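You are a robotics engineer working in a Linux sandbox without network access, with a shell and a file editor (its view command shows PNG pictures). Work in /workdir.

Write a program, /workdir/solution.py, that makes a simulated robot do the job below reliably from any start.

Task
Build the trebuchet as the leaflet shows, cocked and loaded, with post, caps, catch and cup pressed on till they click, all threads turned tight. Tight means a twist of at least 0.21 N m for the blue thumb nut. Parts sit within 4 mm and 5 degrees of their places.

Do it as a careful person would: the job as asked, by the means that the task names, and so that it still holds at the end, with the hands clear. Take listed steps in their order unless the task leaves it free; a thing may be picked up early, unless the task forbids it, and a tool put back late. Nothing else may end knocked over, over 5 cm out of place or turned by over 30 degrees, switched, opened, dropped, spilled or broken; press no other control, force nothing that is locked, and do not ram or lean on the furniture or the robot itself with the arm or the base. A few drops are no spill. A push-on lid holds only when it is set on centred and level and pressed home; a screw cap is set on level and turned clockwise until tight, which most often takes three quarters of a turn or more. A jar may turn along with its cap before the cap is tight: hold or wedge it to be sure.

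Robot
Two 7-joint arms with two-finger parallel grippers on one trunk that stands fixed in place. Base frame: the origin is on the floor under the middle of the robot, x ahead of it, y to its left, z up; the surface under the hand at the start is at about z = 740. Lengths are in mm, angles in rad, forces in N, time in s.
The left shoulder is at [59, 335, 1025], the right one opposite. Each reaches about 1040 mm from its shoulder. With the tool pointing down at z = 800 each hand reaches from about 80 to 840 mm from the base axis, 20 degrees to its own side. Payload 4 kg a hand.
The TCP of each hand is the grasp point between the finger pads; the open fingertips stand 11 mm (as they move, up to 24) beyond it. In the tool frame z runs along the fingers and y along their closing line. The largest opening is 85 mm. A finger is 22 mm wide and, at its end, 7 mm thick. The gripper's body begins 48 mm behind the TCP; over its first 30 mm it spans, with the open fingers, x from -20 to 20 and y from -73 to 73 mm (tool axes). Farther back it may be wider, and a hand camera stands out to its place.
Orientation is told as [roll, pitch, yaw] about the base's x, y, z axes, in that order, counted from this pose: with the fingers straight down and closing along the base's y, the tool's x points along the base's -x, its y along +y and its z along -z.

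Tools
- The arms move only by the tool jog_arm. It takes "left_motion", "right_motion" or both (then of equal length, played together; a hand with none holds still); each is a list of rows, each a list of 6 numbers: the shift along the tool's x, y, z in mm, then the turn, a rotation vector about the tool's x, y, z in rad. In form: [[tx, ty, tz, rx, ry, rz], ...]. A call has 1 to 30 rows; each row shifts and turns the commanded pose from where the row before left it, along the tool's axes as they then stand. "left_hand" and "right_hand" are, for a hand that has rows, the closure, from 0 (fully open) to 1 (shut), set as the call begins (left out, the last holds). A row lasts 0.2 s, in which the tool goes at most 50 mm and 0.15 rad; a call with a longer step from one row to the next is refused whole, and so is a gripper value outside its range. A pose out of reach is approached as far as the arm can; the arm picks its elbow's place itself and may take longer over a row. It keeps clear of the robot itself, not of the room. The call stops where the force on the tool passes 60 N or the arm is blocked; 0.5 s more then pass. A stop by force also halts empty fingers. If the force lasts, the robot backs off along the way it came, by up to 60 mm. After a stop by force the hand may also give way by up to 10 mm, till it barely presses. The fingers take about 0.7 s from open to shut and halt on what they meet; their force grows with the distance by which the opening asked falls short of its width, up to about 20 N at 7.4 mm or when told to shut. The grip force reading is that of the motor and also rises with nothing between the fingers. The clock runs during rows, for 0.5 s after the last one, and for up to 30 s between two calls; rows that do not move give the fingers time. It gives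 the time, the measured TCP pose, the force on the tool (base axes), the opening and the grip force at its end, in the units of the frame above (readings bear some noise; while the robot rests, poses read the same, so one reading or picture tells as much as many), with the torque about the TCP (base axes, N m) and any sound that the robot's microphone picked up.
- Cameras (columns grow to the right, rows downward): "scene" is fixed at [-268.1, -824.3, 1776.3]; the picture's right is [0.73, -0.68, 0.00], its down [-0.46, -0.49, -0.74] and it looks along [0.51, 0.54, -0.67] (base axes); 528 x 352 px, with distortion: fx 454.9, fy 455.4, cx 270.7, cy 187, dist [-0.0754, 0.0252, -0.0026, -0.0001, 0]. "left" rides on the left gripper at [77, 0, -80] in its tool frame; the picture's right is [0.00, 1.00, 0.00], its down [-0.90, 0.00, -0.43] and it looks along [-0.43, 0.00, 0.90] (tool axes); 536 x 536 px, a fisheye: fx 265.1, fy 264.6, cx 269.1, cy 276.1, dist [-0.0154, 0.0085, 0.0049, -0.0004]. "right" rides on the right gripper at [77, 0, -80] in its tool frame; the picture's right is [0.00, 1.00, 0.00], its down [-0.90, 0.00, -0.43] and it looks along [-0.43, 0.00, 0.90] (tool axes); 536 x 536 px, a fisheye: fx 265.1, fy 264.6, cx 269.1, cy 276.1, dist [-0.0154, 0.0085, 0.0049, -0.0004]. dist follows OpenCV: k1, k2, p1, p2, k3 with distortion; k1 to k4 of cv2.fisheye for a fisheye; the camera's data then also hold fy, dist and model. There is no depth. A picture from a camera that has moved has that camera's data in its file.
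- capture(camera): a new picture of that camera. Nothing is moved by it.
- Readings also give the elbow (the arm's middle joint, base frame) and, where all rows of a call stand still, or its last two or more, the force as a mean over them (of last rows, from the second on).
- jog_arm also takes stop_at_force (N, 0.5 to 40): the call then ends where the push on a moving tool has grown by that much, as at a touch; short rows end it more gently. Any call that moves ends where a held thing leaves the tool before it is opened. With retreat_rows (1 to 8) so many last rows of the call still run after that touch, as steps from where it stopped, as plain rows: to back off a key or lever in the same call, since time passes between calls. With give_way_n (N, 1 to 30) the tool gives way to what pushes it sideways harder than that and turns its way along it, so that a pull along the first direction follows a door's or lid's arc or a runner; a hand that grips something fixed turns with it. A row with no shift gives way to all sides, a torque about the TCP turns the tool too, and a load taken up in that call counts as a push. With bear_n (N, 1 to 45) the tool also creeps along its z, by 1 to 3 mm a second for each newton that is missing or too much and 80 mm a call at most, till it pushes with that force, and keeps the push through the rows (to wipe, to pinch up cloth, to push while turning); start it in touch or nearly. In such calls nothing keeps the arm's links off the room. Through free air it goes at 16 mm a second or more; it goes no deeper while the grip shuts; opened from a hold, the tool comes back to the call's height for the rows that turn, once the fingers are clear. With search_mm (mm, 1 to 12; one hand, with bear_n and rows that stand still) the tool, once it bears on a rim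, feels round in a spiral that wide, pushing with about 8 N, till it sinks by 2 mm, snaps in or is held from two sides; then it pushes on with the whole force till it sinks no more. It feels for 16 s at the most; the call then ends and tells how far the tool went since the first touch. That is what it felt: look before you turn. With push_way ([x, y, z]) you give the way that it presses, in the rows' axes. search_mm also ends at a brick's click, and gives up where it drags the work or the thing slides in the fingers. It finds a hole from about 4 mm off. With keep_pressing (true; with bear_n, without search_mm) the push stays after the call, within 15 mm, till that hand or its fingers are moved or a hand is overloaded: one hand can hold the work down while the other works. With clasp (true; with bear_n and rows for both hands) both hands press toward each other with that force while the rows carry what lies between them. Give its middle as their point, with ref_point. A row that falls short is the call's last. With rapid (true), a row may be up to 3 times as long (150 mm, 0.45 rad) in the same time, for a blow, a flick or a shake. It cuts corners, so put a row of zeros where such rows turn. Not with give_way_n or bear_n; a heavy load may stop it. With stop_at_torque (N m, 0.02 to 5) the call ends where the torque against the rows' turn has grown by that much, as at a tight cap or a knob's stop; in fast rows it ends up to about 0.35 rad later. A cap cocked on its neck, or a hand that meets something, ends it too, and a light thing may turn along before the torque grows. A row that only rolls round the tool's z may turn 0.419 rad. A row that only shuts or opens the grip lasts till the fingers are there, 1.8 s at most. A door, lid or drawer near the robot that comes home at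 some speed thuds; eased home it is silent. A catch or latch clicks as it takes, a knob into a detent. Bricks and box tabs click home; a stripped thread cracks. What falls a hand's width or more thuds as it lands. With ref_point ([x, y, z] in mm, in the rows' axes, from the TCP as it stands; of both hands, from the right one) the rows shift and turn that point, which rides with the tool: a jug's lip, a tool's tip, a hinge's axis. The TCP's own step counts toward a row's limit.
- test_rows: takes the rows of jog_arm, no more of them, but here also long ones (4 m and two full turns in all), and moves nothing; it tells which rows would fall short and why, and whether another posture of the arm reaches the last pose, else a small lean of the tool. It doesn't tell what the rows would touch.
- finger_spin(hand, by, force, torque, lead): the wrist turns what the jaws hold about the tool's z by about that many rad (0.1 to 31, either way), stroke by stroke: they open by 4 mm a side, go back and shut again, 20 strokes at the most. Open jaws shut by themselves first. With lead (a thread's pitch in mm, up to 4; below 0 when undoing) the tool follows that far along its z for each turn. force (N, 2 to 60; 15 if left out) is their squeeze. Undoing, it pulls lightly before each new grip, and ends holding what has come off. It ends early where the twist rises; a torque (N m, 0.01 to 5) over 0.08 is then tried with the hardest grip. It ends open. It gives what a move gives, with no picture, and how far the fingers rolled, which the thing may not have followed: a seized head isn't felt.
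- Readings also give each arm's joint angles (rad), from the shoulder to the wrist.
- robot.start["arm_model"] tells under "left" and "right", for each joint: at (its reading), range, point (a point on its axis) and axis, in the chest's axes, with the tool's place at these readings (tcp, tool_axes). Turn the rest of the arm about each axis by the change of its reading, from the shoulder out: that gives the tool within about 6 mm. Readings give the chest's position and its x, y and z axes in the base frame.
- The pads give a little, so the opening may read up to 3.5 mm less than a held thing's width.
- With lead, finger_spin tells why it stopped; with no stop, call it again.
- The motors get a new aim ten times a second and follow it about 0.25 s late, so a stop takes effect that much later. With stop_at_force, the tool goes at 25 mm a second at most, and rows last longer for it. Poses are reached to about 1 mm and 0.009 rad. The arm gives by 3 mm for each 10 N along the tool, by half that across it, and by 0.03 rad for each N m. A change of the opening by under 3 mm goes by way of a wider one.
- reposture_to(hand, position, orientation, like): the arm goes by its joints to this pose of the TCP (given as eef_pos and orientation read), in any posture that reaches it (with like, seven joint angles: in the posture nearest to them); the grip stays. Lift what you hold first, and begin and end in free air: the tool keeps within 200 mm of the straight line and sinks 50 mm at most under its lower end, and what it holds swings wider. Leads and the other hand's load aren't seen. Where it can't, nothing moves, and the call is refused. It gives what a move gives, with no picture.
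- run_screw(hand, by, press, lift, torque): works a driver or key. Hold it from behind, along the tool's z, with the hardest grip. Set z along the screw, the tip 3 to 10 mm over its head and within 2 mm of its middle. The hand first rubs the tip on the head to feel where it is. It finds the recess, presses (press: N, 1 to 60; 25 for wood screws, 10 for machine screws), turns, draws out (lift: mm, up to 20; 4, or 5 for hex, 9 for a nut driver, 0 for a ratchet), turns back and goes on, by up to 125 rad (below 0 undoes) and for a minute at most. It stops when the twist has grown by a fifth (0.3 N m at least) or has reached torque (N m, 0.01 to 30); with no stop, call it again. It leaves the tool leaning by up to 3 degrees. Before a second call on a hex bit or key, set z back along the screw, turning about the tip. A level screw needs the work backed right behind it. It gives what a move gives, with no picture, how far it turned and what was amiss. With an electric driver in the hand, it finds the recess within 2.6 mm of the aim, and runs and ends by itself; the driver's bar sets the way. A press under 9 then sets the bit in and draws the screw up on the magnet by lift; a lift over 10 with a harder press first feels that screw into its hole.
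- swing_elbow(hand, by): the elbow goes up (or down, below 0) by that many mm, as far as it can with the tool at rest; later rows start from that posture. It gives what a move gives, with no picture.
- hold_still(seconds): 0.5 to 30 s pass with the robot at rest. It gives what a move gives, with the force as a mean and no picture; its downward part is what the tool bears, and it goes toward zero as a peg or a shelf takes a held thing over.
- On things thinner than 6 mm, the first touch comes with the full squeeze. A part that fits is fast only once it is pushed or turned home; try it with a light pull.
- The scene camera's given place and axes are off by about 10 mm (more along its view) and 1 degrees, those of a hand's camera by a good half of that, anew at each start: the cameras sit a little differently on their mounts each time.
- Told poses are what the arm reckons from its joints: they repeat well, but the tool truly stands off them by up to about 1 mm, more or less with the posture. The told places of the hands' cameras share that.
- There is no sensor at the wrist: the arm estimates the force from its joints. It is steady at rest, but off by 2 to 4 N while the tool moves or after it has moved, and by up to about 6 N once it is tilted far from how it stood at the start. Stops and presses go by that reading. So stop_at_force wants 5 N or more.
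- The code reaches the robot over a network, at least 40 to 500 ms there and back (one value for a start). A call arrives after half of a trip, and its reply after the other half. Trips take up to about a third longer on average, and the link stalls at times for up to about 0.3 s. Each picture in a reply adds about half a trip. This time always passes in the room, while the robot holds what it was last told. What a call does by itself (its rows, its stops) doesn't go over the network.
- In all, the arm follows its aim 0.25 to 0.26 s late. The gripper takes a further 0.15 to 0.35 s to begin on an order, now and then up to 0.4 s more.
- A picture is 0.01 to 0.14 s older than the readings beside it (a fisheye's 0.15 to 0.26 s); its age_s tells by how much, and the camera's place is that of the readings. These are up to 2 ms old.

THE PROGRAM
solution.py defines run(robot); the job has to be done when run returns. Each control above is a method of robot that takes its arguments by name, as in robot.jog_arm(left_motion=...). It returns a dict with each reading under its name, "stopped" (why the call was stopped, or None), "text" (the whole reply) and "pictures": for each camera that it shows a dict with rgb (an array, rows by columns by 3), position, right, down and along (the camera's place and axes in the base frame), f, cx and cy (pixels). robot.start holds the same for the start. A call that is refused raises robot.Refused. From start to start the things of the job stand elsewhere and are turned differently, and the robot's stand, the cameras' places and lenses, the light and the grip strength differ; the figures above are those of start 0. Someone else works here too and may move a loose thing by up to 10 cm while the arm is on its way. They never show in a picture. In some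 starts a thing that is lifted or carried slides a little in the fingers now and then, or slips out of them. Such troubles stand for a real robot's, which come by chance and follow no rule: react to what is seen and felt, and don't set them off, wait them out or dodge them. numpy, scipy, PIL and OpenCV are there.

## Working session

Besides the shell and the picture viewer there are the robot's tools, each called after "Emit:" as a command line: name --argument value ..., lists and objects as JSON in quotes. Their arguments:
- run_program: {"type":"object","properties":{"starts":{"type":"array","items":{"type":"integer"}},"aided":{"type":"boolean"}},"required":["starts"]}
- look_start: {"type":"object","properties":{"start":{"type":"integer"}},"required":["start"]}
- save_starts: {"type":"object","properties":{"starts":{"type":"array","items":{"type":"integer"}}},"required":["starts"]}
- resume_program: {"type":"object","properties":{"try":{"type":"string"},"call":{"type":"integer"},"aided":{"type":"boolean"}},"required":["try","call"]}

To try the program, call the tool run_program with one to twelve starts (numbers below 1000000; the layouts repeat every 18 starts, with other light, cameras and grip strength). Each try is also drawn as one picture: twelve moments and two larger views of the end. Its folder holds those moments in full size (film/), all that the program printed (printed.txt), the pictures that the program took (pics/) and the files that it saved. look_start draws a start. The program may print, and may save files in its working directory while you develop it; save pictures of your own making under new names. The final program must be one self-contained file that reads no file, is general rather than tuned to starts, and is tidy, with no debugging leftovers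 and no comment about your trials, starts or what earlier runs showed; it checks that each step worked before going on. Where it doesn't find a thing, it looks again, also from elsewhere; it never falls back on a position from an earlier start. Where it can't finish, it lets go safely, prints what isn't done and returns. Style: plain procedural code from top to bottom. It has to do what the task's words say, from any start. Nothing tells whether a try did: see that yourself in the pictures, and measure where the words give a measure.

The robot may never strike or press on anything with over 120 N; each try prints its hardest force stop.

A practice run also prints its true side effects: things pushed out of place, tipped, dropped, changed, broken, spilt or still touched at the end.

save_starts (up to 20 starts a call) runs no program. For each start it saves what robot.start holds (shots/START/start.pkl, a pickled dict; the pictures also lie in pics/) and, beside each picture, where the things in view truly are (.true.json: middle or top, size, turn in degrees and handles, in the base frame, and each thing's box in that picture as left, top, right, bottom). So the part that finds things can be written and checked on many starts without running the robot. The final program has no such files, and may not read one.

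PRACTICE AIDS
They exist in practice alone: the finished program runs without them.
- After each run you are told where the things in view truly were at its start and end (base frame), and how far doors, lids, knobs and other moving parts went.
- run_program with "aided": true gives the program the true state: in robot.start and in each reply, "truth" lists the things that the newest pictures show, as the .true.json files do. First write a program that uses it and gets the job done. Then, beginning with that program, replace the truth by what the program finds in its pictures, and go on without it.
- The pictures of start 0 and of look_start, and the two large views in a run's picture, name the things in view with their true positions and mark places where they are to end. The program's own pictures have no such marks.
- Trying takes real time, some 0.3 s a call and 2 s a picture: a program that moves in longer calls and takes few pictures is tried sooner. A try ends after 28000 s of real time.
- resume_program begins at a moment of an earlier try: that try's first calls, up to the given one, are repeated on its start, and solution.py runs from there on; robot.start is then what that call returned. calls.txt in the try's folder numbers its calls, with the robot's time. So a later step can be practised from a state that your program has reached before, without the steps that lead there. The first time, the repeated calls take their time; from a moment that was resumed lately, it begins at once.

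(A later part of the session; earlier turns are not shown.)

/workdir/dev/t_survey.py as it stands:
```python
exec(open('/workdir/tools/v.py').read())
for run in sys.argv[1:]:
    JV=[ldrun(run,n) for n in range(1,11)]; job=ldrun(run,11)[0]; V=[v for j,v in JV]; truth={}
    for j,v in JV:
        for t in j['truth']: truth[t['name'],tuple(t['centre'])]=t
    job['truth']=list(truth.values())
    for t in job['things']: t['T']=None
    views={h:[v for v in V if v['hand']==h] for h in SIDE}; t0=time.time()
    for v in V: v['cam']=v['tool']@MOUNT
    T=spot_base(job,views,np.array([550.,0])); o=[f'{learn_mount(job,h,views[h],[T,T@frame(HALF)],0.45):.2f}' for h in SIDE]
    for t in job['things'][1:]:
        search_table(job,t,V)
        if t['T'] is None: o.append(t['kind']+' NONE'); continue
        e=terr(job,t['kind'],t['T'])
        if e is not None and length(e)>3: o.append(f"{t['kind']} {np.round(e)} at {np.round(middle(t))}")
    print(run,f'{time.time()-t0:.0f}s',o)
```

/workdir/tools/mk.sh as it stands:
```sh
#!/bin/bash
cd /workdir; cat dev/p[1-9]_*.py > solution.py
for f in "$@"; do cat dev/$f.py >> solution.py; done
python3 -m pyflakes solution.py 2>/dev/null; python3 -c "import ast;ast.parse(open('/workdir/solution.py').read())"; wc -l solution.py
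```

```bash
cd /workdir; tools/mk.sh hooks; ls runs | tail -2
```

```text
1678 solution.py
029_start49
029_start50
```

Emit:
run_program --starts '[44,45,47,48,50,37,36,41,42,51,52,53]' --aided true

```text
start 44: the program ran to its end; ended at 1000 s after 422 calls; force stops 0; side effects: none; picture: runs/030_start44/film.png
truly, at the start (base frame, mm): trebuchet base middle [571.0, 73.0, 759.0], turned -90.0 degrees; ballast block middle [725.0, -155.0, 755.0], turned -17.0 degrees; ballast block middle [379.0, -8.0, 755.0], turned -170.0 degrees; tower frame middle [607.0, 375.0, 830.0], turned -90.0 degrees; tower frame middle [677.0, 375.0, 830.0], turned -90.0 degrees; cross tie middle [539.0, 415.0, 744.0], turned -99.0 degrees; cross tie middle [430.0, 233.0, 744.0], turned 11.0 degrees; throwing arm middle [710.0, 40.0, 779.0], turned -87.0 degrees; counterweight disc middle [419.0, 70.0, 744.0], turned -111.0 degrees; counterweight disc middle [503.0, -161.0, 744.0], turned 8.0 degrees; counterweight disc middle [401.0, -373.0, 744.0], turned -141.0 degrees; contest ball middle [518.0, -379.0, 766.0], turned 163.0 degrees; bearing cap middle [663.0, 500.0, 747.0], turned -78.0 degrees; bearing cap middle [429.0, 137.0, 747.0], turned -87.0 degrees; catch post middle [429.0, 377.0, 817.0], turned -153.0 degrees; arm catch middle [410.0, 309.0, 754.0], turned -163.0 degrees
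truly, at the end (base frame, mm): trebuchet base middle [571.0, 73.0, 759.0], turned -90.0 degrees; ballast block middle [572.0, 220.0, 770.0], turned -90.0 degrees; ballast block middle [571.0, -74.0, 770.0], turned 90.0 degrees; tower frame middle [606.0, 123.0, 835.0], turned -90.0 degrees; tower frame middle [536.0, 123.0, 835.0], turned -90.0 degrees; cross tie middle [571.0, 72.0, 789.0], turned 0.0 degrees; cross tie middle [571.0, 174.0, 789.0], turned 0.0 degrees; throwing arm middle [571.0, 58.0, 928.0], turned -90.0 degrees; counterweight disc middle [570.0, 188.0, 917.0], turned 130.0 degrees; counterweight disc middle [570.0, 188.0, 926.0], turned -112.0 degrees; counterweight disc middle [570.0, 188.0, 935.0], turned -155.0 degrees; contest ball middle [572.0, -77.0, 954.0], turned -16.0 degrees; bearing cap middle [606.0, 123.0, 913.0], turned -90.0 degrees; bearing cap middle [536.0, 123.0, 913.0], turned -89.0 degrees; catch post middle [571.0, -22.0, 832.0], turned -90.0 degrees; arm catch middle [571.0, -22.0, 914.0], turned -90.0 degrees
The trebuchet is built.
real 2010 cpu 92 sim 999.7 looks 84

start 45: the program ran to its end; ended at 1011 s after 443 calls; force stops 0; side effects: none; picture: runs/030_start45/film.png
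truly, at the start (base frame, mm): trebuchet base middle [507.0, -140.0, 759.0], turned -89.0 degrees; ballast block middle [456.0, -448.0, 755.0], turned 169.0 degrees; ballast block middle [393.0, -258.0, 755.0], turned 179.0 degrees; tower frame middle [561.0, 174.0, 830.0], turned -88.0 degrees; tower frame middle [631.0, 176.0, 830.0], turned -88.0 degrees; cross tie middle [466.0, 309.0, 744.0], turned -85.0 degrees; cross tie middle [359.0, 41.0, 744.0], turned -122.0 degrees; throwing arm middle [652.0, -103.0, 779.0], turned -90.0 degrees; counterweight disc middle [620.0, -302.0, 744.0], turned -80.0 degrees; counterweight disc middle [414.0, -380.0, 744.0], turned -170.0 degrees; counterweight disc middle [499.0, -538.0, 744.0], turned -33.0 degrees; contest ball middle [383.0, -128.0, 766.0], turned 86.0 degrees; bearing cap middle [429.0, 62.0, 747.0], turned 167.0 degrees; bearing cap middle [730.0, 217.0, 747.0], turned 102.0 degrees; catch post middle [645.0, 303.0, 817.0], turned -121.0 degrees; arm catch middle [417.0, 140.0, 754.0], turned -148.0 degrees
truly, at the end (base frame, mm): trebuchet base middle [507.0, -140.0, 759.0], turned -89.0 degrees; ballast block middle [510.0, -287.0, 770.0], turned -89.0 degrees; ballast block middle [505.0, 7.0, 770.0], turned 91.0 degrees; tower frame middle [471.0, -90.0, 835.0], turned -89.0 degrees; tower frame middle [542.0, -89.0, 835.0], turned -89.0 degrees; cross tie middle [507.0, -141.0, 789.0], turned -179.0 degrees; cross tie middle [505.0, -39.0, 789.0], turned -179.0 degrees; throwing arm middle [508.0, -155.0, 928.0], turned -89.0 degrees; counterweight disc middle [504.0, -25.0, 917.0], turned 11.0 degrees; counterweight disc middle [505.0, -25.0, 935.0], turned 25.0 degrees; counterweight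 disc middle [504.0, -25.0, 926.0], turned 163.0 degrees; contest ball middle [510.0, -290.0, 954.0], turned -4.0 degrees; bearing cap middle [471.0, -90.0, 913.0], turned 92.0 degrees; bearing cap middle [542.0, -89.0, 913.0], turned 91.0 degrees; catch post middle [509.0, -235.0, 832.0], turned 91.0 degrees; arm catch middle [509.0, -235.0, 914.0], turned 91.0 degrees
The trebuchet is built.
real 2089 cpu 92 sim 1010.5 looks 90

start 47: the program ran to its end; ended at 1026 s after 434 calls; force stops 0; side effects: none; picture: runs/030_start47/film.png
truly, at the start (base frame, mm): trebuchet base middle [507.0, 0.0, 759.0], turned -90.0 degrees; ballast block middle [437.0, -358.0, 755.0], turned 118.0 degrees; ballast block middle [346.0, -18.0, 755.0], turned 1.0 degrees; tower frame middle [553.0, 344.0, 830.0], turned -90.0 degrees; tower frame middle [623.0, 345.0, 830.0], turned -90.0 degrees; cross tie middle [407.0, 268.0, 744.0], turned 167.0 degrees; cross tie middle [440.0, 352.0, 744.0], turned 87.0 degrees; throwing arm middle [637.0, 77.0, 778.0], turned 91.0 degrees; counterweight disc middle [539.0, -413.0, 744.0], turned 105.0 degrees; counterweight disc middle [542.0, -232.0, 744.0], turned -7.0 degrees; counterweight disc middle [626.0, -158.0, 744.0], turned -123.0 degrees; contest ball middle [699.0, -265.0, 766.0], turned -156.0 degrees; bearing cap middle [392.0, 77.0, 747.0], turned 163.0 degrees; bearing cap middle [731.0, 299.0, 747.0], turned 3.0 degrees; catch post middle [362.0, 124.0, 817.0], turned -3.0 degrees; arm catch middle [366.0, 346.0, 754.0], turned -152.0 degrees
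truly, at the end (base frame, mm): trebuchet base middle [507.0, 0.0, 759.0], turned -90.0 degrees; ballast block middle [506.0, -146.0, 770.0], turned -90.0 degrees; ballast block middle [507.0, 147.0, 770.0], turned -90.0 degrees; tower frame middle [542.0, 51.0, 835.0], turned -90.0 degrees; tower frame middle [472.0, 51.0, 835.0], turned -90.0 degrees; cross tie middle [507.0, 102.0, 789.0], turned 180.0 degrees; cross tie middle [507.0, 0.0, 789.0], turned 0.0 degrees; throwing arm middle [508.0, -14.0, 928.0], turned -90.0 degrees; counterweight disc middle [507.0, 116.0, 917.0], turned -60.0 degrees; counterweight disc middle [507.0, 116.0, 935.0], turned 143.0 degrees; counterweight disc middle [507.0, 116.0, 926.0], turned 13.0 degrees; contest ball middle [508.0, -149.0, 954.0], turned 24.0 degrees; bearing cap middle [472.0, 51.0, 913.0], turned 91.0 degrees; bearing cap middle [542.0, 51.0, 913.0], turned -90.0 degrees; catch post middle [507.0, -95.0, 832.0], turned 88.0 degrees; arm catch middle [507.0, -95.0, 914.0], turned -90.0 degrees
The trebuchet is built.
real 2085 cpu 93 sim 1026.2 looks 87

start 48: the program ran to its end; ended at 1122 s after 467 calls; force stops 0; side effects: none; picture: runs/030_start48/film.png
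truly, at the start (base frame, mm): trebuchet base middle [520.0, -41.0, 759.0], turned -91.0 degrees; ballast block middle [435.0, -426.0, 755.0], turned -84.0 degrees; ballast block middle [700.0, -390.0, 755.0], turned -150.0 degrees; tower frame middle [525.0, 323.0, 830.0], turned -91.0 degrees; tower frame middle [595.0, 322.0, 830.0], turned -91.0 degrees; cross tie middle [426.0, 293.0, 744.0], turned 38.0 degrees; cross tie middle [392.0, 205.0, 744.0], turned -136.0 degrees; throwing arm middle [656.0, -66.0, 779.0], turned -89.0 degrees; counterweight disc middle [523.0, -405.0, 744.0], turned 99.0 degrees; counterweight disc middle [587.0, -456.0, 744.0], turned 71.0 degrees; counterweight disc middle [456.0, -302.0, 744.0], turned -118.0 degrees; contest ball middle [396.0, -147.0, 766.0], turned -47.0 degrees; bearing cap middle [409.0, 125.0, 747.0], turned 119.0 degrees; bearing cap middle [732.0, 295.0, 747.0], turned 109.0 degrees; catch post middle [427.0, 356.0, 817.0], turned -118.0 degrees; arm catch middle [385.0, -26.0, 754.0], turned 148.0 degrees
truly, at the end (base frame, mm): trebuchet base middle [504.0, 14.0, 759.0], turned -89.0 degrees; ballast block middle [505.0, -132.0, 770.0], turned 91.0 degrees; ballast block middle [502.0, 161.0, 770.0], turned 91.0 degrees; tower frame middle [538.0, 64.0, 835.0], turned -89.0 degrees; tower frame middle [468.0, 64.0, 835.0], turned -89.0 degrees; cross tie middle [503.0, 13.0, 789.0], turned -180.0 degrees; cross tie middle [502.0, 115.0, 789.0], turned 0.0 degrees; throwing arm middle [505.0, -1.0, 928.0], turned -89.0 degrees; counterweight disc middle [503.0, 129.0, 926.0], turned -13.0 degrees; counterweight disc middle [503.0, 128.0, 935.0], turned -92.0 degrees; counterweight disc middle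 [503.0, 129.0, 917.0], turned -90.0 degrees; contest ball middle [506.0, -136.0, 954.0], turned -137.0 degrees; bearing cap middle [468.0, 64.0, 913.0], turned 90.0 degrees; bearing cap middle [538.0, 64.0, 913.0], turned 91.0 degrees; catch post middle [505.0, -81.0, 832.0], turned -91.0 degrees; arm catch middle [505.0, -81.0, 914.0], turned -90.0 degrees
The trebuchet is built.
real 2417 cpu 144 sim 1121.6 looks 97

start 50: the program ran to its end; ended at 1117 s after 491 calls; force stops 0; side effects: none; picture: runs/030_start50/film.png
truly, at the start (base frame, mm): trebuchet base middle [616.0, 11.0, 759.0], turned -89.0 degrees; ballast block middle [595.0, -212.0, 755.0], turned 127.0 degrees; ballast block middle [482.0, -242.0, 755.0], turned 0.0 degrees; tower frame middle [576.0, 361.0, 830.0], turned -82.0 degrees; tower frame middle [646.0, 371.0, 830.0], turned -82.0 degrees; cross tie middle [690.0, 514.0, 744.0], turned -24.0 degrees; cross tie middle [480.0, 338.0, 744.0], turned 56.0 degrees; throwing arm middle [752.0, 47.0, 779.0], turned -90.0 degrees; counterweight disc middle [754.0, -161.0, 744.0], turned 72.0 degrees; counterweight disc middle [744.0, -350.0, 744.0], turned -134.0 degrees; counterweight disc middle [504.0, 56.0, 744.0], turned 19.0 degrees; contest ball middle [747.0, -259.0, 766.0], turned 162.0 degrees; bearing cap middle [495.0, 165.0, 747.0], turned 153.0 degrees; bearing cap middle [870.0, 412.0, 747.0], turned 159.0 degrees; catch post middle [467.0, 112.0, 817.0], turned -124.0 degrees; arm catch middle [734.0, 348.0, 754.0], turned -114.0 degrees
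truly, at the end (base frame, mm): trebuchet base middle [616.0, 11.0, 759.0], turned -89.0 degrees; ballast block middle [615.0, 157.0, 770.0], turned 90.0 degrees; ballast block middle [617.0, -136.0, 770.0], turned 90.0 degrees; tower frame middle [650.0, 61.0, 835.0], turned -90.0 degrees; tower frame middle [580.0, 60.0, 835.0], turned -89.0 degrees; cross tie middle [615.0, 111.0, 789.0], turned 0.0 degrees; cross tie middle [616.0, 9.0, 789.0], turned 1.0 degrees; throwing arm middle [617.0, -5.0, 928.0], turned -90.0 degrees; counterweight disc middle [616.0, 125.0, 935.0], turned 162.0 degrees; counterweight disc middle [616.0, 125.0, 926.0], turned -163.0 degrees; counterweight disc middle [616.0, 125.0, 917.0], turned -101.0 degrees; contest ball middle [618.0, -140.0, 954.0], turned -18.0 degrees; bearing cap middle [650.0, 61.0, 913.0], turned -90.0 degrees; bearing cap middle [580.0, 60.0, 913.0], turned 90.0 degrees; catch post middle [617.0, -84.0, 832.0], turned 91.0 degrees; arm catch middle [617.0, -84.0, 914.0], turned -90.0 degrees
The trebuchet is built.
real 2387 cpu 105 sim 1117.3 looks 97

start 37: the program ran to its end; ended at 1135 s after 431 calls; force stops 0; side effects: none; picture: runs/030_start37/film.png
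truly, at the start (base frame, mm): trebuchet base middle [557.0, -50.0, 759.0], turned -90.0 degrees; ballast block middle [446.0, -51.0, 755.0], turned 100.0 degrees; ballast block middle [426.0, -387.0, 755.0], turned -11.0 degrees; tower frame middle [574.0, 298.0, 830.0], turned -90.0 degrees; tower frame middle [644.0, 298.0, 830.0], turned -90.0 degrees; cross tie middle [484.0, 227.0, 744.0], turned -143.0 degrees; cross tie middle [438.0, 100.0, 744.0], turned -84.0 degrees; throwing arm middle [699.0, -9.0, 779.0], turned -88.0 degrees; counterweight disc middle [722.0, -350.0, 744.0], turned -97.0 degrees; counterweight disc middle [420.0, -171.0, 744.0], turned -1.0 degrees; counterweight disc middle [448.0, -271.0, 744.0], turned 116.0 degrees; contest ball middle [589.0, -413.0, 766.0], turned -51.0 degrees; bearing cap middle [476.0, 344.0, 747.0], turned -167.0 degrees; bearing cap middle [736.0, 169.0, 747.0], turned 29.0 degrees; catch post middle [441.0, 8.0, 817.0], turned 76.0 degrees; arm catch middle [533.0, 423.0, 754.0], turned -172.0 degrees
truly, at the end (base frame, mm): trebuchet base middle [557.0, -50.0, 759.0], turned -90.0 degrees; ballast block middle [557.0, 97.0, 770.0], turned -90.0 degrees; ballast block middle [558.0, -196.0, 770.0], turned 90.0 degrees; tower frame middle [592.0, 0.0, 835.0], turned -90.0 degrees; tower frame middle [522.0, 1.0, 835.0], turned -90.0 degrees; cross tie middle [557.0, 51.0, 789.0], turned 179.0 degrees; cross tie middle [557.0, -51.0, 789.0], turned -1.0 degrees; throwing arm middle [559.0, -65.0, 928.0], turned -90.0 degrees; counterweight disc middle [559.0, 65.0, 926.0], turned -163.0 degrees; counterweight disc middle [560.0, 65.0, 917.0], turned -121.0 degrees; counterweight disc middle [559.0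, 65.0, 935.0], turned 56.0 degrees; contest ball middle [558.0, -200.0, 954.0], turned 121.0 degrees; bearing cap middle [593.0, 0.0, 913.0], turned -90.0 degrees; bearing cap middle [522.0, 1.0, 913.0], turned 91.0 degrees; catch post middle [557.0, -145.0, 832.0], turned -90.0 degrees; arm catch middle [557.0, -145.0, 914.0], turned -89.0 degrees
The trebuchet is built.
real 2296 cpu 103 sim 1135.1 looks 86

start 36: the program ran to its end; ended at 1152 s after 449 calls; force stops 0; side effects: none; picture: runs/030_start36/film.png
truly, at the start (base frame, mm): trebuchet base middle [470.0, -33.0, 759.0], turned -89.0 degrees; ballast block middle [547.0, -248.0, 755.0], turned 70.0 degrees; ballast block middle [349.0, -327.0, 755.0], turned -5.0 degrees; tower frame middle [527.0, 295.0, 830.0], turned -103.0 degrees; tower frame middle [595.0, 280.0, 830.0], turned -103.0 degrees; cross tie middle [337.0, 399.0, 744.0], turned 8.0 degrees; cross tie middle [308.0, 237.0, 744.0], turned -74.0 degrees; throwing arm middle [602.0, -53.0, 779.0], turned -90.0 degrees; counterweight disc middle [333.0, -479.0, 744.0], turned 98.0 degrees; counterweight disc middle [370.0, -398.0, 744.0], turned -68.0 degrees; counterweight disc middle [372.0, -244.0, 744.0], turned 93.0 degrees; contest ball middle [466.0, -378.0, 766.0], turned -111.0 degrees; bearing cap middle [578.0, 421.0, 747.0], turned -17.0 degrees; bearing cap middle [315.0, 55.0, 747.0], turned -86.0 degrees; catch post middle [336.0, 329.0, 817.0], turned 159.0 degrees; arm catch middle [400.0, 260.0, 754.0], turned 10.0 degrees
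truly, at the end (base frame, mm): trebuchet base middle [470.0, -32.0, 759.0], turned -89.0 degrees; ballast block middle [467.0, 114.0, 770.0], turned 91.0 degrees; ballast block middle [472.0, -179.0, 770.0], turned 91.0 degrees; tower frame middle [434.0, 17.0, 835.0], turned -89.0 degrees; tower frame middle [504.0, 18.0, 835.0], turned -89.0 degrees; cross tie middle [469.0, -34.0, 789.0], turned -179.0 degrees; cross tie middle [468.0, 69.0, 789.0], turned -179.0 degrees; throwing arm middle [471.0, -48.0, 928.0], turned -89.0 degrees; counterweight disc middle [469.0, 82.0, 935.0], turned -67.0 degrees; counterweight disc middle [469.0, 82.0, 917.0], turned 68.0 degrees; counterweight disc middle [469.0, 82.0, 926.0], turned -72.0 degrees; contest ball middle [473.0, -183.0, 954.0], turned 69.0 degrees; bearing cap middle [504.0, 18.0, 913.0], turned 91.0 degrees; bearing cap middle [434.0, 17.0, 913.0], turned 91.0 degrees; catch post middle [471.0, -127.0, 832.0], turned -89.0 degrees; arm catch middle [471.0, -127.0, 914.0], turned 91.0 degrees
The trebuchet is built.
real 2291 cpu 101 sim 1151.4 looks 87

start 41: the program ran to its end; ended at 1052 s after 448 calls; force stops 0; side effects: none; picture: runs/030_start41/film.png
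truly, at the start (base frame, mm): trebuchet base middle [592.0, -106.0, 759.0], turned -92.0 degrees; ballast block middle [547.0, -512.0, 755.0], turned -109.0 degrees; ballast block middle [476.0, -142.0, 755.0], turned -29.0 degrees; tower frame middle [658.0, 220.0, 830.0], turned -87.0 degrees; tower frame middle [728.0, 224.0, 830.0], turned -87.0 degrees; cross tie middle [556.0, 376.0, 744.0], turned -3.0 degrees; cross tie middle [519.0, 142.0, 744.0], turned -145.0 degrees; throwing arm middle [735.0, -113.0, 779.0], turned -92.0 degrees; counterweight disc middle [787.0, -506.0, 744.0], turned 150.0 degrees; counterweight disc middle [468.0, -489.0, 744.0], turned 77.0 degrees; counterweight disc middle [728.0, -331.0, 744.0], turned 108.0 degrees; contest ball middle [676.0, -470.0, 766.0], turned 147.0 degrees; bearing cap middle [440.0, -3.0, 747.0], turned 73.0 degrees; bearing cap middle [805.0, 160.0, 747.0], turned -131.0 degrees; catch post middle [690.0, 248.0, 827.0], turned 35.0 degrees; arm catch middle [511.0, 207.0, 754.0], turned 115.0 degrees
truly, at the end (base frame, mm): trebuchet base middle [592.0, -105.0, 759.0], turned -92.0 degrees; ballast block middle [597.0, 42.0, 770.0], turned 88.0 degrees; ballast block middle [588.0, -251.0, 770.0], turned 88.0 degrees; tower frame middle [558.0, -54.0, 835.0], turned -92.0 degrees; tower frame middle [628.0, -56.0, 835.0], turned -92.0 degrees; cross tie middle [595.0, -4.0, 789.0], turned 178.0 degrees; cross tie middle [592.0, -106.0, 789.0], turned 178.0 degrees; throwing arm middle [593.0, -120.0, 928.0], turned -92.0 degrees; counterweight disc middle [596.0, 10.0, 935.0], turned -77.0 degrees; counterweight disc middle [595.0, 9.0, 926.0], turned -89.0 degrees; counterweight disc middle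 [596.0, 10.0, 917.0], turned 46.0 degrees; contest ball middle [589.0, -255.0, 954.0], turned -35.0 degrees; bearing cap middle [628.0, -56.0, 913.0], turned -92.0 degrees; bearing cap middle [558.0, -54.0, 913.0], turned -91.0 degrees; catch post middle [589.0, -200.0, 832.0], turned 88.0 degrees; arm catch middle [589.0, -200.0, 914.0], turned 87.0 degrees
The trebuchet is built.
real 2205 cpu 98 sim 1051.6 looks 87

start 42: the program ran to its end; ended at 997 s after 430 calls; force stops 0; side effects: none; picture: runs/030_start42/film.png
truly, at the start (base frame, mm): trebuchet base middle [645.0, 60.0, 759.0], turned -89.0 degrees; ballast block middle [625.0, -167.0, 755.0], turned 29.0 degrees; ballast block middle [545.0, -211.0, 755.0], turned -176.0 degrees; tower frame middle [708.0, 379.0, 830.0], turned -94.0 degrees; tower frame middle [778.0, 375.0, 830.0], turned -94.0 degrees; cross tie middle [511.0, 275.0, 744.0], turned -123.0 degrees; cross tie middle [510.0, -20.0, 744.0], turned 136.0 degrees; throwing arm middle [778.0, 74.0, 779.0], turned -91.0 degrees; counterweight disc middle [821.0, -139.0, 744.0], turned -45.0 degrees; counterweight disc middle [506.0, -112.0, 744.0], turned 131.0 degrees; counterweight disc middle [621.0, -307.0, 744.0], turned -37.0 degrees; contest ball middle [747.0, -184.0, 766.0], turned -79.0 degrees; bearing cap middle [696.0, 488.0, 747.0], turned 168.0 degrees; bearing cap middle [497.0, 466.0, 747.0], turned 167.0 degrees; catch post middle [537.0, 158.0, 817.0], turned -159.0 degrees; arm catch middle [597.0, 362.0, 754.0], turned 17.0 degrees
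truly, at the end (base frame, mm): trebuchet base middle [645.0, 60.0, 759.0], turned -89.0 degrees; ballast block middle [641.0, 207.0, 770.0], turned 91.0 degrees; ballast block middle [648.0, -86.0, 770.0], turned -89.0 degrees; tower frame middle [608.0, 109.0, 835.0], turned -89.0 degrees; tower frame middle [679.0, 110.0, 835.0], turned -89.0 degrees; cross tie middle [645.0, 58.0, 789.0], turned 1.0 degrees; cross tie middle [642.0, 161.0, 789.0], turned -179.0 degrees; throwing arm middle [645.0, 45.0, 928.0], turned -88.0 degrees; counterweight disc middle [641.0, 174.0, 935.0], turned -44.0 degrees; counterweight disc middle [642.0, 175.0, 917.0], turned 14.0 degrees; counterweight disc middle [641.0, 174.0, 926.0], turned -16.0 degrees; contest ball middle [649.0, -90.0, 954.0], turned -34.0 degrees; bearing cap middle [608.0, 109.0, 913.0], turned -89.0 degrees; bearing cap middle [679.0, 110.0, 913.0], turned -89.0 degrees; catch post middle [647.0, -35.0, 832.0], turned 91.0 degrees; arm catch middle [647.0, -35.0, 914.0], turned 91.0 degrees
The trebuchet is built.
real 2140 cpu 91 sim 996.9 looks 86

start 51: the program ran to its end; ended at 1022 s after 426 calls; force stops 0; side effects: none; picture: runs/030_start51/film.png
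truly, at the start (base frame, mm): trebuchet base middle [611.0, -82.0, 759.0], turned -89.0 degrees; ballast block middle [797.0, -451.0, 755.0], turned 173.0 degrees; ballast block middle [520.0, -444.0, 755.0], turned -152.0 degrees; tower frame middle [591.0, 278.0, 830.0], turned -80.0 degrees; tower frame middle [660.0, 290.0, 830.0], turned -80.0 degrees; cross tie middle [502.0, 381.0, 744.0], turned 109.0 degrees; cross tie middle [483.0, 107.0, 744.0], turned 121.0 degrees; throwing arm middle [747.0, -45.0, 779.0], turned -88.0 degrees; counterweight disc middle [772.0, -293.0, 744.0], turned 143.0 degrees; counterweight disc middle [590.0, -328.0, 744.0], turned -131.0 degrees; counterweight disc middle [666.0, -303.0, 744.0], turned 13.0 degrees; contest ball middle [508.0, -298.0, 766.0], turned -93.0 degrees; bearing cap middle [439.0, 346.0, 747.0], turned 179.0 degrees; bearing cap middle [460.0, 191.0, 747.0], turned -105.0 degrees; catch post middle [623.0, 124.0, 817.0], turned 85.0 degrees; arm catch middle [440.0, 262.0, 754.0], turned 145.0 degrees
truly, at the end (base frame, mm): trebuchet base middle [611.0, -82.0, 759.0], turned -89.0 degrees; ballast block middle [609.0, 65.0, 770.0], turned -88.0 degrees; ballast block middle [612.0, -228.0, 770.0], turned -90.0 degrees; tower frame middle [645.0, -32.0, 835.0], turned 91.0 degrees; tower frame middle [575.0, -32.0, 835.0], turned -89.0 degrees; cross tie middle [610.0, 19.0, 789.0], turned 0.0 degrees; cross tie middle [610.0, -83.0, 789.0], turned 1.0 degrees; throwing arm middle [612.0, -97.0, 928.0], turned -90.0 degrees; counterweight disc middle [611.0, 32.0, 926.0], turned -82.0 degrees; counterweight disc middle [611.0, 33.0, 917.0], turned -43.0 degrees; counterweight disc middle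 [611.0, 33.0, 935.0], turned -106.0 degrees; contest ball middle [613.0, -232.0, 954.0], turned 79.0 degrees; bearing cap middle [575.0, -32.0, 913.0], turned 91.0 degrees; bearing cap middle [645.0, -32.0, 913.0], turned -89.0 degrees; catch post middle [612.0, -177.0, 832.0], turned 91.0 degrees; arm catch middle [612.0, -177.0, 914.0], turned 91.0 degrees
The trebuchet is built.
real 2136 cpu 93 sim 1021.7 looks 84

start 52: the program ran to its end; ended at 1375 s after 656 calls; force stops 0; side effects: none; picture: runs/030_start52/film.png
truly, at the start (base frame, mm): trebuchet base middle [567.0, -43.0, 759.0], turned -92.0 degrees; ballast block middle [527.0, -349.0, 755.0], turned 14.0 degrees; ballast block middle [461.0, -397.0, 755.0], turned -59.0 degrees; tower frame middle [567.0, 281.0, 830.0], turned -69.0 degrees; tower frame middle [632.0, 306.0, 830.0], turned -69.0 degrees; cross tie middle [432.0, -32.0, 744.0], turned -47.0 degrees; cross tie middle [411.0, 98.0, 744.0], turned 45.0 degrees; throwing arm middle [702.0, -53.0, 779.0], turned -90.0 degrees; counterweight disc middle [524.0, -470.0, 744.0], turned -162.0 degrees; counterweight disc middle [797.0, -452.0, 744.0], turned 103.0 degrees; counterweight disc middle [413.0, -483.0, 744.0], turned -37.0 degrees; contest ball middle [415.0, -148.0, 766.0], turned 137.0 degrees; bearing cap middle [432.0, 246.0, 747.0], turned 106.0 degrees; bearing cap middle [806.0, 273.0, 747.0], turned -155.0 degrees; catch post middle [685.0, 134.0, 817.0], turned -6.0 degrees; arm catch middle [441.0, 402.0, 754.0], turned -30.0 degrees
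truly, at the end (base frame, mm): trebuchet base middle [567.0, -43.0, 759.0], turned -92.0 degrees; ballast block middle [572.0, 104.0, 770.0], turned -91.0 degrees; ballast block middle [561.0, -189.0, 770.0], turned 88.0 degrees; tower frame middle [604.0, 6.0, 835.0], turned -92.0 degrees; tower frame middle [533.0, 9.0, 835.0], turned -92.0 degrees; cross tie middle [566.0, -43.0, 790.0], turned 178.0 degrees; cross tie middle [570.0, 58.0, 790.0], turned 178.0 degrees; throwing arm middle [567.0, -58.0, 928.0], turned -92.0 degrees; counterweight disc middle [524.0, -470.0, 744.0], turned -162.0 degrees; counterweight disc middle [797.0, -452.0, 744.0], turned 103.0 degrees; counterweight disc middle [413.0, -483.0, 744.0], turned -37.0 degrees; contest ball middle [415.0, -148.0, 766.0], turned 137.0 degrees; bearing cap middle [604.0, 6.0, 913.0], turned -92.0 degrees; bearing cap middle [583.0, -111.0, 762.0], turned 132.0 degrees; catch post middle [563.0, -137.0, 832.0], turned 87.0 degrees; arm catch middle [563.0, -137.0, 914.0], turned 88.0 degrees
Not done: cap, disc, disc, disc, nut, cup, ball
real 2616 cpu 194 sim 1374.9 looks 133

start 53: the program ran to its end; ended at 1104 s after 428 calls; force stops 0; side effects: none; picture: runs/030_start53/film.png
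truly, at the start (base frame, mm): trebuchet base middle [598.0, -49.0, 759.0], turned -88.0 degrees; ballast block middle [531.0, -397.0, 755.0], turned 145.0 degrees; ballast block middle [547.0, -482.0, 755.0], turned 155.0 degrees; tower frame middle [657.0, 275.0, 830.0], turned -90.0 degrees; tower frame middle [727.0, 275.0, 830.0], turned -90.0 degrees; cross tie middle [467.0, -73.0, 744.0], turned 132.0 degrees; cross tie middle [494.0, 230.0, 744.0], turned -106.0 degrees; throwing arm middle [734.0, -82.0, 779.0], turned -89.0 degrees; counterweight disc middle [735.0, -273.0, 744.0], turned 25.0 degrees; counterweight disc middle [579.0, -300.0, 744.0], turned 92.0 degrees; counterweight disc middle [464.0, -384.0, 744.0], turned 166.0 degrees; contest ball middle [445.0, -292.0, 766.0], turned -34.0 degrees; bearing cap middle [763.0, 423.0, 747.0], turned 58.0 degrees; bearing cap middle [804.0, 229.0, 747.0], turned 72.0 degrees; catch post middle [709.0, 136.0, 817.0], turned -150.0 degrees; arm catch middle [437.0, 323.0, 754.0], turned -35.0 degrees
truly, at the end (base frame, mm): trebuchet base middle [598.0, -48.0, 759.0], turned -88.0 degrees; ballast block middle [604.0, -195.0, 770.0], turned -88.0 degrees; ballast block middle [592.0, 98.0, 770.0], turned 92.0 degrees; tower frame middle [561.0, 0.0, 835.0], turned -88.0 degrees; tower frame middle [631.0, 3.0, 835.0], turned -88.0 degrees; cross tie middle [594.0, 53.0, 789.0], turned 2.0 degrees; cross tie middle [598.0, -50.0, 789.0], turned -178.0 degrees; throwing arm middle [599.0, -63.0, 928.0], turned -88.0 degrees; counterweight disc middle [593.0, 67.0, 917.0], turned 89.0 degrees; counterweight disc middle [593.0, 67.0, 926.0], turned 63.0 degrees; counterweight disc middle [593.0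, 67.0, 935.0], turned -87.0 degrees; contest ball middle [605.0, -198.0, 954.0], turned 140.0 degrees; bearing cap middle [631.0, 3.0, 913.0], turned -86.0 degrees; bearing cap middle [561.0, 0.0, 913.0], turned 92.0 degrees; catch post middle [602.0, -143.0, 832.0], turned -88.0 degrees; arm catch middle [602.0, -143.0, 914.0], turned -86.0 degrees
The trebuchet is built.
real 2246 cpu 87 sim 1104.3 looks 84
```

```bash
cd /workdir; for s in 36 37 41 42 44 45 47 48 50 51 53; do tools/odd.sh 030_start$s 125; done
```

```text
== 030_start36
[325s c148 v34] TAKE tie left cost9.2 w14.0 tips[-30 0 1.9] [368.3 401.3 766.4] y8 t0.0 RELAY [324 -76 740] y135 t0.0
[1151s c449 v87] real built 17 <ball
== 030_start37
[704s c315 v65] down TOUCH [0.3 -0.3 33.9] r0.3 F [-0.4 -2 0.2] <disc
[714s c321 v66] down TOUCH [1 0.1 34] r0.4 F [-0.8 -1.2 -0.2] <disc
[730s c330 v68] judge disc 2 1 q0.73 [557.2 65.5 921.7] y-90 t0.1 err[0.3 0.5 0.2]
[730s c330 v68] judge disc 2 13 q0.87 [556.8 65.2 920.9] y-89 t1.8 err[0 0.3 -0.6]
[804s c365 v75] down TOUCH [0.7 0 7.2] r0.4 F [0.2 -1.7 0] <nut
[1135s c431 v86] real built 17 <ball
== 030_start41
[53s c33 v10] judge post 10 10 q0.36 [690.6 246.5 750] y135 t0.0 
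[53s c33 v10] judge post 10 10 q0.34 [690.6 247.6 743.4] y121 t0.3 
[146s c62 v17] down TOUCH [0.4 -0.7 6.1] r0.4 F [0.6 -2.8 -2.7] <block
[364s c182 v39] down TOUCH [-10.5 -12.5 33.5] r0.7 F [1.2 0.2 2] <post
[365s c183 v39] BACK_OFF False <post
[365s c183 v39] NOT TAKEN 28.1  <post
[378s c187 v40] judge post 1 1 q0.41 [691.9 247.7 750] y-50 t0.0 err[1.9 -0.3 0.2]
[378s c187 v40] NOT TAKEN 42.9  <post
[480s c244 v51] inhand s0.74 [3.1 1 3.4] [1.9 -10 -0.9] err[-2.3 -0.1 -3.8] <catch
[484s c246 v51] down TOUCH [0.1 0.2 9.2] r0.2 F [0.5 -1.5 1.4] <catch
[489s c251 v52] inhand s0.66 [-1.1 -1.3 2.7] [-4.6 0.5 -1.9] err[0.1 -0.6 -3.3] tilt11 <catch
[494s c253 v52] down TOUCH [0 0.4 7.1] r0.1 F [1.4 0.4 2] <catch
[500s c255 v52] > jog_arm {'bear_n': 8, 'search_mm': 3} the right tool went since the first touch: [-2.9, -1.7, -10.5] | hear
[500s c255 v52] press 8 {'search_mm': 3} [-2.6 -1.8 -10.4] F [0.4 -0.7 0.7] <catch
[1052s c448 v87] real built 17 <ball
== 030_start42
[191s c84 v21] down TOUCH [-0.1 0.2 4.4] r0.4 F [0.6 0.4 -2.3] <block
[196s c88 v22] inhand s0.78 [-1.7 -0.1 3.9] [-0.7 1 -0.7] err[-1 -0.7 0.2] tilt2 <block
[607s c318 v66] down TOUCH [0 0.4 34.3] r0.3 F [-0.5 -0.2 1.1] <disc
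[683s c362 v75] inhand s0.85 [0.7 -0.2 -0.5] [-1.3 -13.6 -0.6]  <nut
[997s c430 v86] real built 17 <ball
== 030_start44
[663s c342 v70] > reposture_to {'hand': 'right', 'position': [330.2, -449.2, 1058.6], 'orientation': [0.002, 0.0, -0.701], 'l
[985s c414 v83] inhand s0.33 [0.6 0 2.6] [0 -6.5 -0] err[-0.5 -0.4 -9.6] tilt1 <ball
[990s c416 v83] down free [0.5 -0.5 -5.8] r0.3 F [-1.1 0.7 1.8] <ball
[1000s c422 v84] real built 17 <ball
== 030_start45
[13s c3 v0] > reposture_to {'hand': 'right', 'position': [329.7, -449.8, 1060.9], 'orientation': [0.005, -0.002, -0.7], 'like
[139s c56 v16] BACK_OFF False <block
[139s c56 v16] NOT TAKEN 62.4  <block
[171s c79 v21] judge block 1 1 q0.00 [392.6 -255.7 740] y-1 t0.0 err[39.6 42.3 -0.1]
[171s c79 v21] judge block 1 10 q0.30 [293.3 -177.2 740] y180 t0.0 err[-59.7 120.8 -0.1]
[190s c90 v24] SEEK None <block
[190s c90 v24] NOT TAKEN 84.8  <block
[1010s c443 v90] real built 17 <ball
== 030_start47
[134s c54 v16] BACK_OFF False <block
[134s c54 v16] NOT TAKEN 62.4  <block
[142s c57 v17] judge block 1 1 q0.00 [347.3 -17.9 740] y7 t0.0 err[-49.7 21.1 -0.1]
[142s c57 v17] NOT TAKEN 62.4  <block
[594s c304 v64] inhand s0.81 [0.2 1.9 -0.4] [3.4 0.2 -0] err[0.7 0.6 -0.1] tilt1 <disc
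[976s c405 v82] down TOUCH [-0.1 0.7 7.5] r0.3 F [0.5 -2.1 -1.3] <cup
[1026s c434 v87] real built 17 <ball
== 030_start48
[88s c36 v11] TRUTH trebuchet base [504 14 759] -89.0 0
[96s c39 v12] cal right 7 0.0 REVIEW [-2.4 -1.7 -4.5] [0.5 -0.2 0] [519.4 -41.4 740] y-91 t0.0
[244s c99 v29] inhand s0.83 [-0.1 0 3.1] [-0.2 -0.7 -0.5] err[-0.1 -0.3 -0.2] tilt1 <block
[481s c230 v54] down TOUCH [-0.5 0.1 19.6] r0.1 F [0.6 -0.1 0.4] <post
[561s c273 v62] inhand s0.68 [-0.1 0.3 3.4] [0.2 0.3 0] err[-0.2 -0.4 -2.7] <catch
[1122s c467 v97] real built 17 <ball
== 030_start50
[147s c62 v17] down TOUCH [0.7 -0.3 7.1] r0.4 F [0.9 1.9 -1.7] <block
[155s c68 v18] down TOUCH [0 0.2 7.7] r0.3 F [0.7 1.3 -2.1] <block
[168s c77 v20] judge block 2 1 q0.62 [616.8 -136.3 755.2] y-91 t0.2 err[-0.2 -0.3 0.1]
[168s c77 v20] judge block 2 13 q0.61 [616.8 -136 755.5] y-91 t0.8 err[-0.1 -0.2 0.3]
[205s c100 v25] judge block 2 1 q0.65 [614.4 157.1 784.9] y-90 t0.1 err[-0.6 0.1 0.1]
[205s c100 v25] judge block 2 13 q0.72 [614 157.3 785.6] y-89 t2.6 err[-0.4 0.4 0.7]
[388s c200 v44] down TOUCH [0.1 -0.2 18.7] r0.4 F [-0.3 1.8 -0.2] <post
[397s c207 v45] judge post 1 1 q0.40 [616 -83.8 755.2] y-89 t0.3 err[-1.1 -0.2 0.5]
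[425s c220 v47] PUT False <arm
[457s c239 v51] SEEK_BASE None <arm
[473s c247 v53] BACK_OFF False <arm
[473s c247 v53] NOT TAKEN 28.1  <arm
[511s c264 v56] down TOUCH [1.1 -1.3 10.3] r0.6 F [0.7 2.1 2.5] <arm
[630s c331 v69] inhand s0.88 [1.3 0.9 0.6] [1.2 -5.7 1.6] err[0.4 0.6 -1.3] <cap
[652s c345 v70] PUSH_HOME None <cap
[1117s c491 v97] real built 17 <ball
== 030_start51
[179s c80 v21] inhand s0.83 [-3.7 0.6 5.4] [0.6 -1.8 0.3] err[0.9 -2.7 -7] <block
[184s c82 v21] down TOUCH [0.5 -0.6 -5.8] r0.4 F [0.2 -0.2 0.4] <block
[306s c145 v33] down TOUCH [0.8 -0.2 12.9] r0.2 F [-1.2 -0.2 0.3] <tie
[589s c301 v62] base NOFIT err[-0.3 0.5 2.1] <disc
[703s c358 v73] inhand s0.83 [1 0.3 1] [0.8 -5.5 0.2]  <nut
[1022s c426 v84] real built 17 <ball
== 030_start53
[160s c60 v17] inhand s0.88 [-0.4 0.1 8.4] [0 0 0] err[0.3 -0.3 0.1] <block
[164s c62 v17] down TOUCH [0.5 0.2 7.4] r0.1 F [-0.5 -1.3 -2.6] <block
[1104s c428 v84] real built 17 <ball
```

```bash
cd /workdir; tools/odd.sh 030_start52 140 | head -60
```

```text
== 030_start52
[383s c191 v41] down TOUCH [-0.5 0.5 6.3] r0.2 F [2.2 -0.5 3.3] <post
[398s c202 v43] judge post 2 1 q0.67 [563 -137.1 755.2] y-94 t0.2 err[-0.3 -0.1 0.5]
[398s c202 v43] judge post 2 13 q0.68 [563 -137.1 755.8] y-94 t0.2 err[-0.3 -0.1 1]
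[461s c235 v49] > jog_arm {} stopped in row 10 (left hand): the held thing left the tool; the commanded pose is now the measured one <catch
[461s c235 v49] PUT False <catch
[482s c249 v52] SEEK None <catch
[583s c304 v62] > jog_arm {} stopped in row 11 (left hand): the held thing left the tool; the commanded pose is now the measured one <cap
[583s c304 v62] PUT False <cap
[604s c318 v65] SEEK None <cap
[636s c334 v68] down TOUCH [0.2 -0.3 10.7] r0.3 F [0.7 -1.9 2.1] <cap
[646s c341 v69] down TOUCH [1 0.6 10.3] r0.2 F [0.3 -1.4 4.6] <cap
[664s c343 v69] > jog_arm {'bear_n': 8, 'search_mm': 3} the left tool went since the first touch: [0.2, -3.5, -0.1] <cap
[664s c343 v69] press 8 {'search_mm': 3} [0.1 -3.7 -0.1] F [0.3 1.1 10] <cap
[672s c349 v70] down TOUCH [0.1 0.4 9.4] r0.2 F [0.7 -1.5 3] <cap
[690s c351 v70] > jog_arm {'bear_n': 8, 'search_mm': 3} the left tool went since the first touch: [-0.1, -2.9, -0.1] <cap
[690s c351 v70] press 8 {'search_mm': 3} [-0.2 -3 -0.1] F [2.6 0.6 9.9] <cap
[697s c357 v71] down TOUCH [0.1 0.3 10.4] r0.3 F [0.1 -1.1 2.8] <cap
[715s c359 v71] > jog_arm {'bear_n': 8, 'search_mm': 3} the left tool went since the first touch: [-0.2, -3.1, -0.1] <cap
[715s c359 v71] press 8 {'search_mm': 3} [-0.6 -3.2 -0.1] F [0.8 0.9 8.4] <cap
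[718s c361 v71] PUT False <cap
[750s c380 v75] SEEK_BASE None <cap
[782s c395 v78] down TOUCH [0.2 -0.3 10.9] r0.5 F [-0.6 -0.8 2.9] <cap
[792s c402 v79] down TOUCH [0.3 0 11] r0.3 F [0.2 0.1 1.6] <cap
[810s c404 v79] > jog_arm {'bear_n': 8, 'search_mm': 3} the left tool went since the first touch: [2.7, 1.9, -0.1] <cap
[810s c404 v79] press 8 {'search_mm': 3} [2.8 1.8 -0.1] F [0.3 1.8 12.2] <cap
[818s c410 v80] down TOUCH [0.3 -0.3 11] r0.2 F [-1.5 -1.6 3.2] <cap
[836s c412 v80] > jog_arm {'bear_n': 8, 'search_mm': 3} the left tool went since the first touch: [0.0, -3.5, -0.1] <cap
[836s c412 v80] press 8 {'search_mm': 3} [0.1 -3.7 0] F [-0.4 1.4 9.6] <cap
[846s c421 v82] down TOUCH [0.4 -0.5 11.1] r0.3 F [0.5 -0.9 4] <cap
[864s c423 v82] > jog_arm {'bear_n': 8, 'search_mm': 3} the left tool went since the first touch: [1.1, -2.7, -0.2] <cap
[864s c423 v82] press 8 {'search_mm': 3} [1 -2.9 -0.5] F [1 2.4 10.3] <cap
[867s c425 v82] PUT False <cap
[902s c444 v86] SEEK_BASE None <cap
[933s c459 v89] down TOUCH [-0.8 0.3 11] r0.4 F [0.5 -1.5 4.1] <cap
[942s c466 v90] down TOUCH [-0.4 0.4 10.9] r0.2 F [1.1 -1.2 1.6] <cap
[960s c468 v90] > jog_arm {'bear_n': 8, 'search_mm': 3} the left tool went since the first touch: [-0.3, -3.4, -0.1] <cap
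[960s c468 v90] press 8 {'search_mm': 3} [-0.3 -3.5 -0.1] F [-0.9 1.1 9] <cap
[968s c474 v91] down TOUCH [-0.1 0 10.7] r0.4 F [-1.8 0.1 2.8] <cap
[986s c476 v91] > jog_arm {'bear_n': 8, 'search_mm': 3} the left tool went since the first touch: [-0.2, -3.2, -0.1] <cap
[986s c476 v91] press 8 {'search_mm': 3} [-0.2 -3.1 -0.1] F [-0.1 1.3 9.7] <cap
[994s c482 v92] down TOUCH [-0.1 -0.3 10.8] r0.4 F [-0.7 -0.5 2.8] <cap
[1012s c484 v92] > jog_arm {'bear_n': 8, 'search_mm': 3} the left tool went since the first touch: [3.3, 2.0, -0.2] <cap
[1012s c484 v92] press 8 {'search_mm': 3} [3.2 1.9 -0.6] F [0.4 2.3 10.3] <cap
[1015s c486 v92] PUT False <cap
[1052s c506 v96] SEEK_BASE None <cap
[1078s c519 v99] inhand s0.54 [-0.1 0 14.1] [5 0.4 1] err[-2 0.6 -12.7] tilt177 <cap
[1092s c529 v100] judge cap 1 1 q0.18 [530.6 8.8 905] y-97 t0.5 err[-5.4 2.8 -10.6] tilt179
[1098s c532 v101] judge cap 2 1 q0.27 [529.8 3.6 905] y-95 t0.5 err[-6.2 -2.4 -10.6] tilt179
[1098s c532 v101] judge cap 2 13 q0.37 [529.3 7.8 903.6] y-92 t25.9 err[-3.5 1.4 -12.7] tilt179
[1108s c537 v101] PUSH_HOME None <cap
[1109s c539 v102] judge cap 1 1 q0.00 [536.1 5.1 905] y-92 t0.7 err[2.1 -2.9 -50.6] tilt156
[1114s c540 v102] > jog_arm {'left_hand': 0.0023474178403756207} heard: thud <cap
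[1115s c542 v103] judge cap 2 1 q0.00 [535.5 5.2 905] y-93 t0.7 err[-68.5 -0.8 -0.6]
[1115s c542 v103] judge cap 2 13 q0.00 [533.9 7.3 898] y-85 t13.7 err[-70.5 3 -7.8]
[1115s c542 v103] IS_SEATED False <cap
[1135s c553 v106] SEEK None <cap
[1167s c566 v109] SEEK None <cap
[1192s c577 v112] SEEK None <cap
[1218s c588 v115] SEEK None <cap
```

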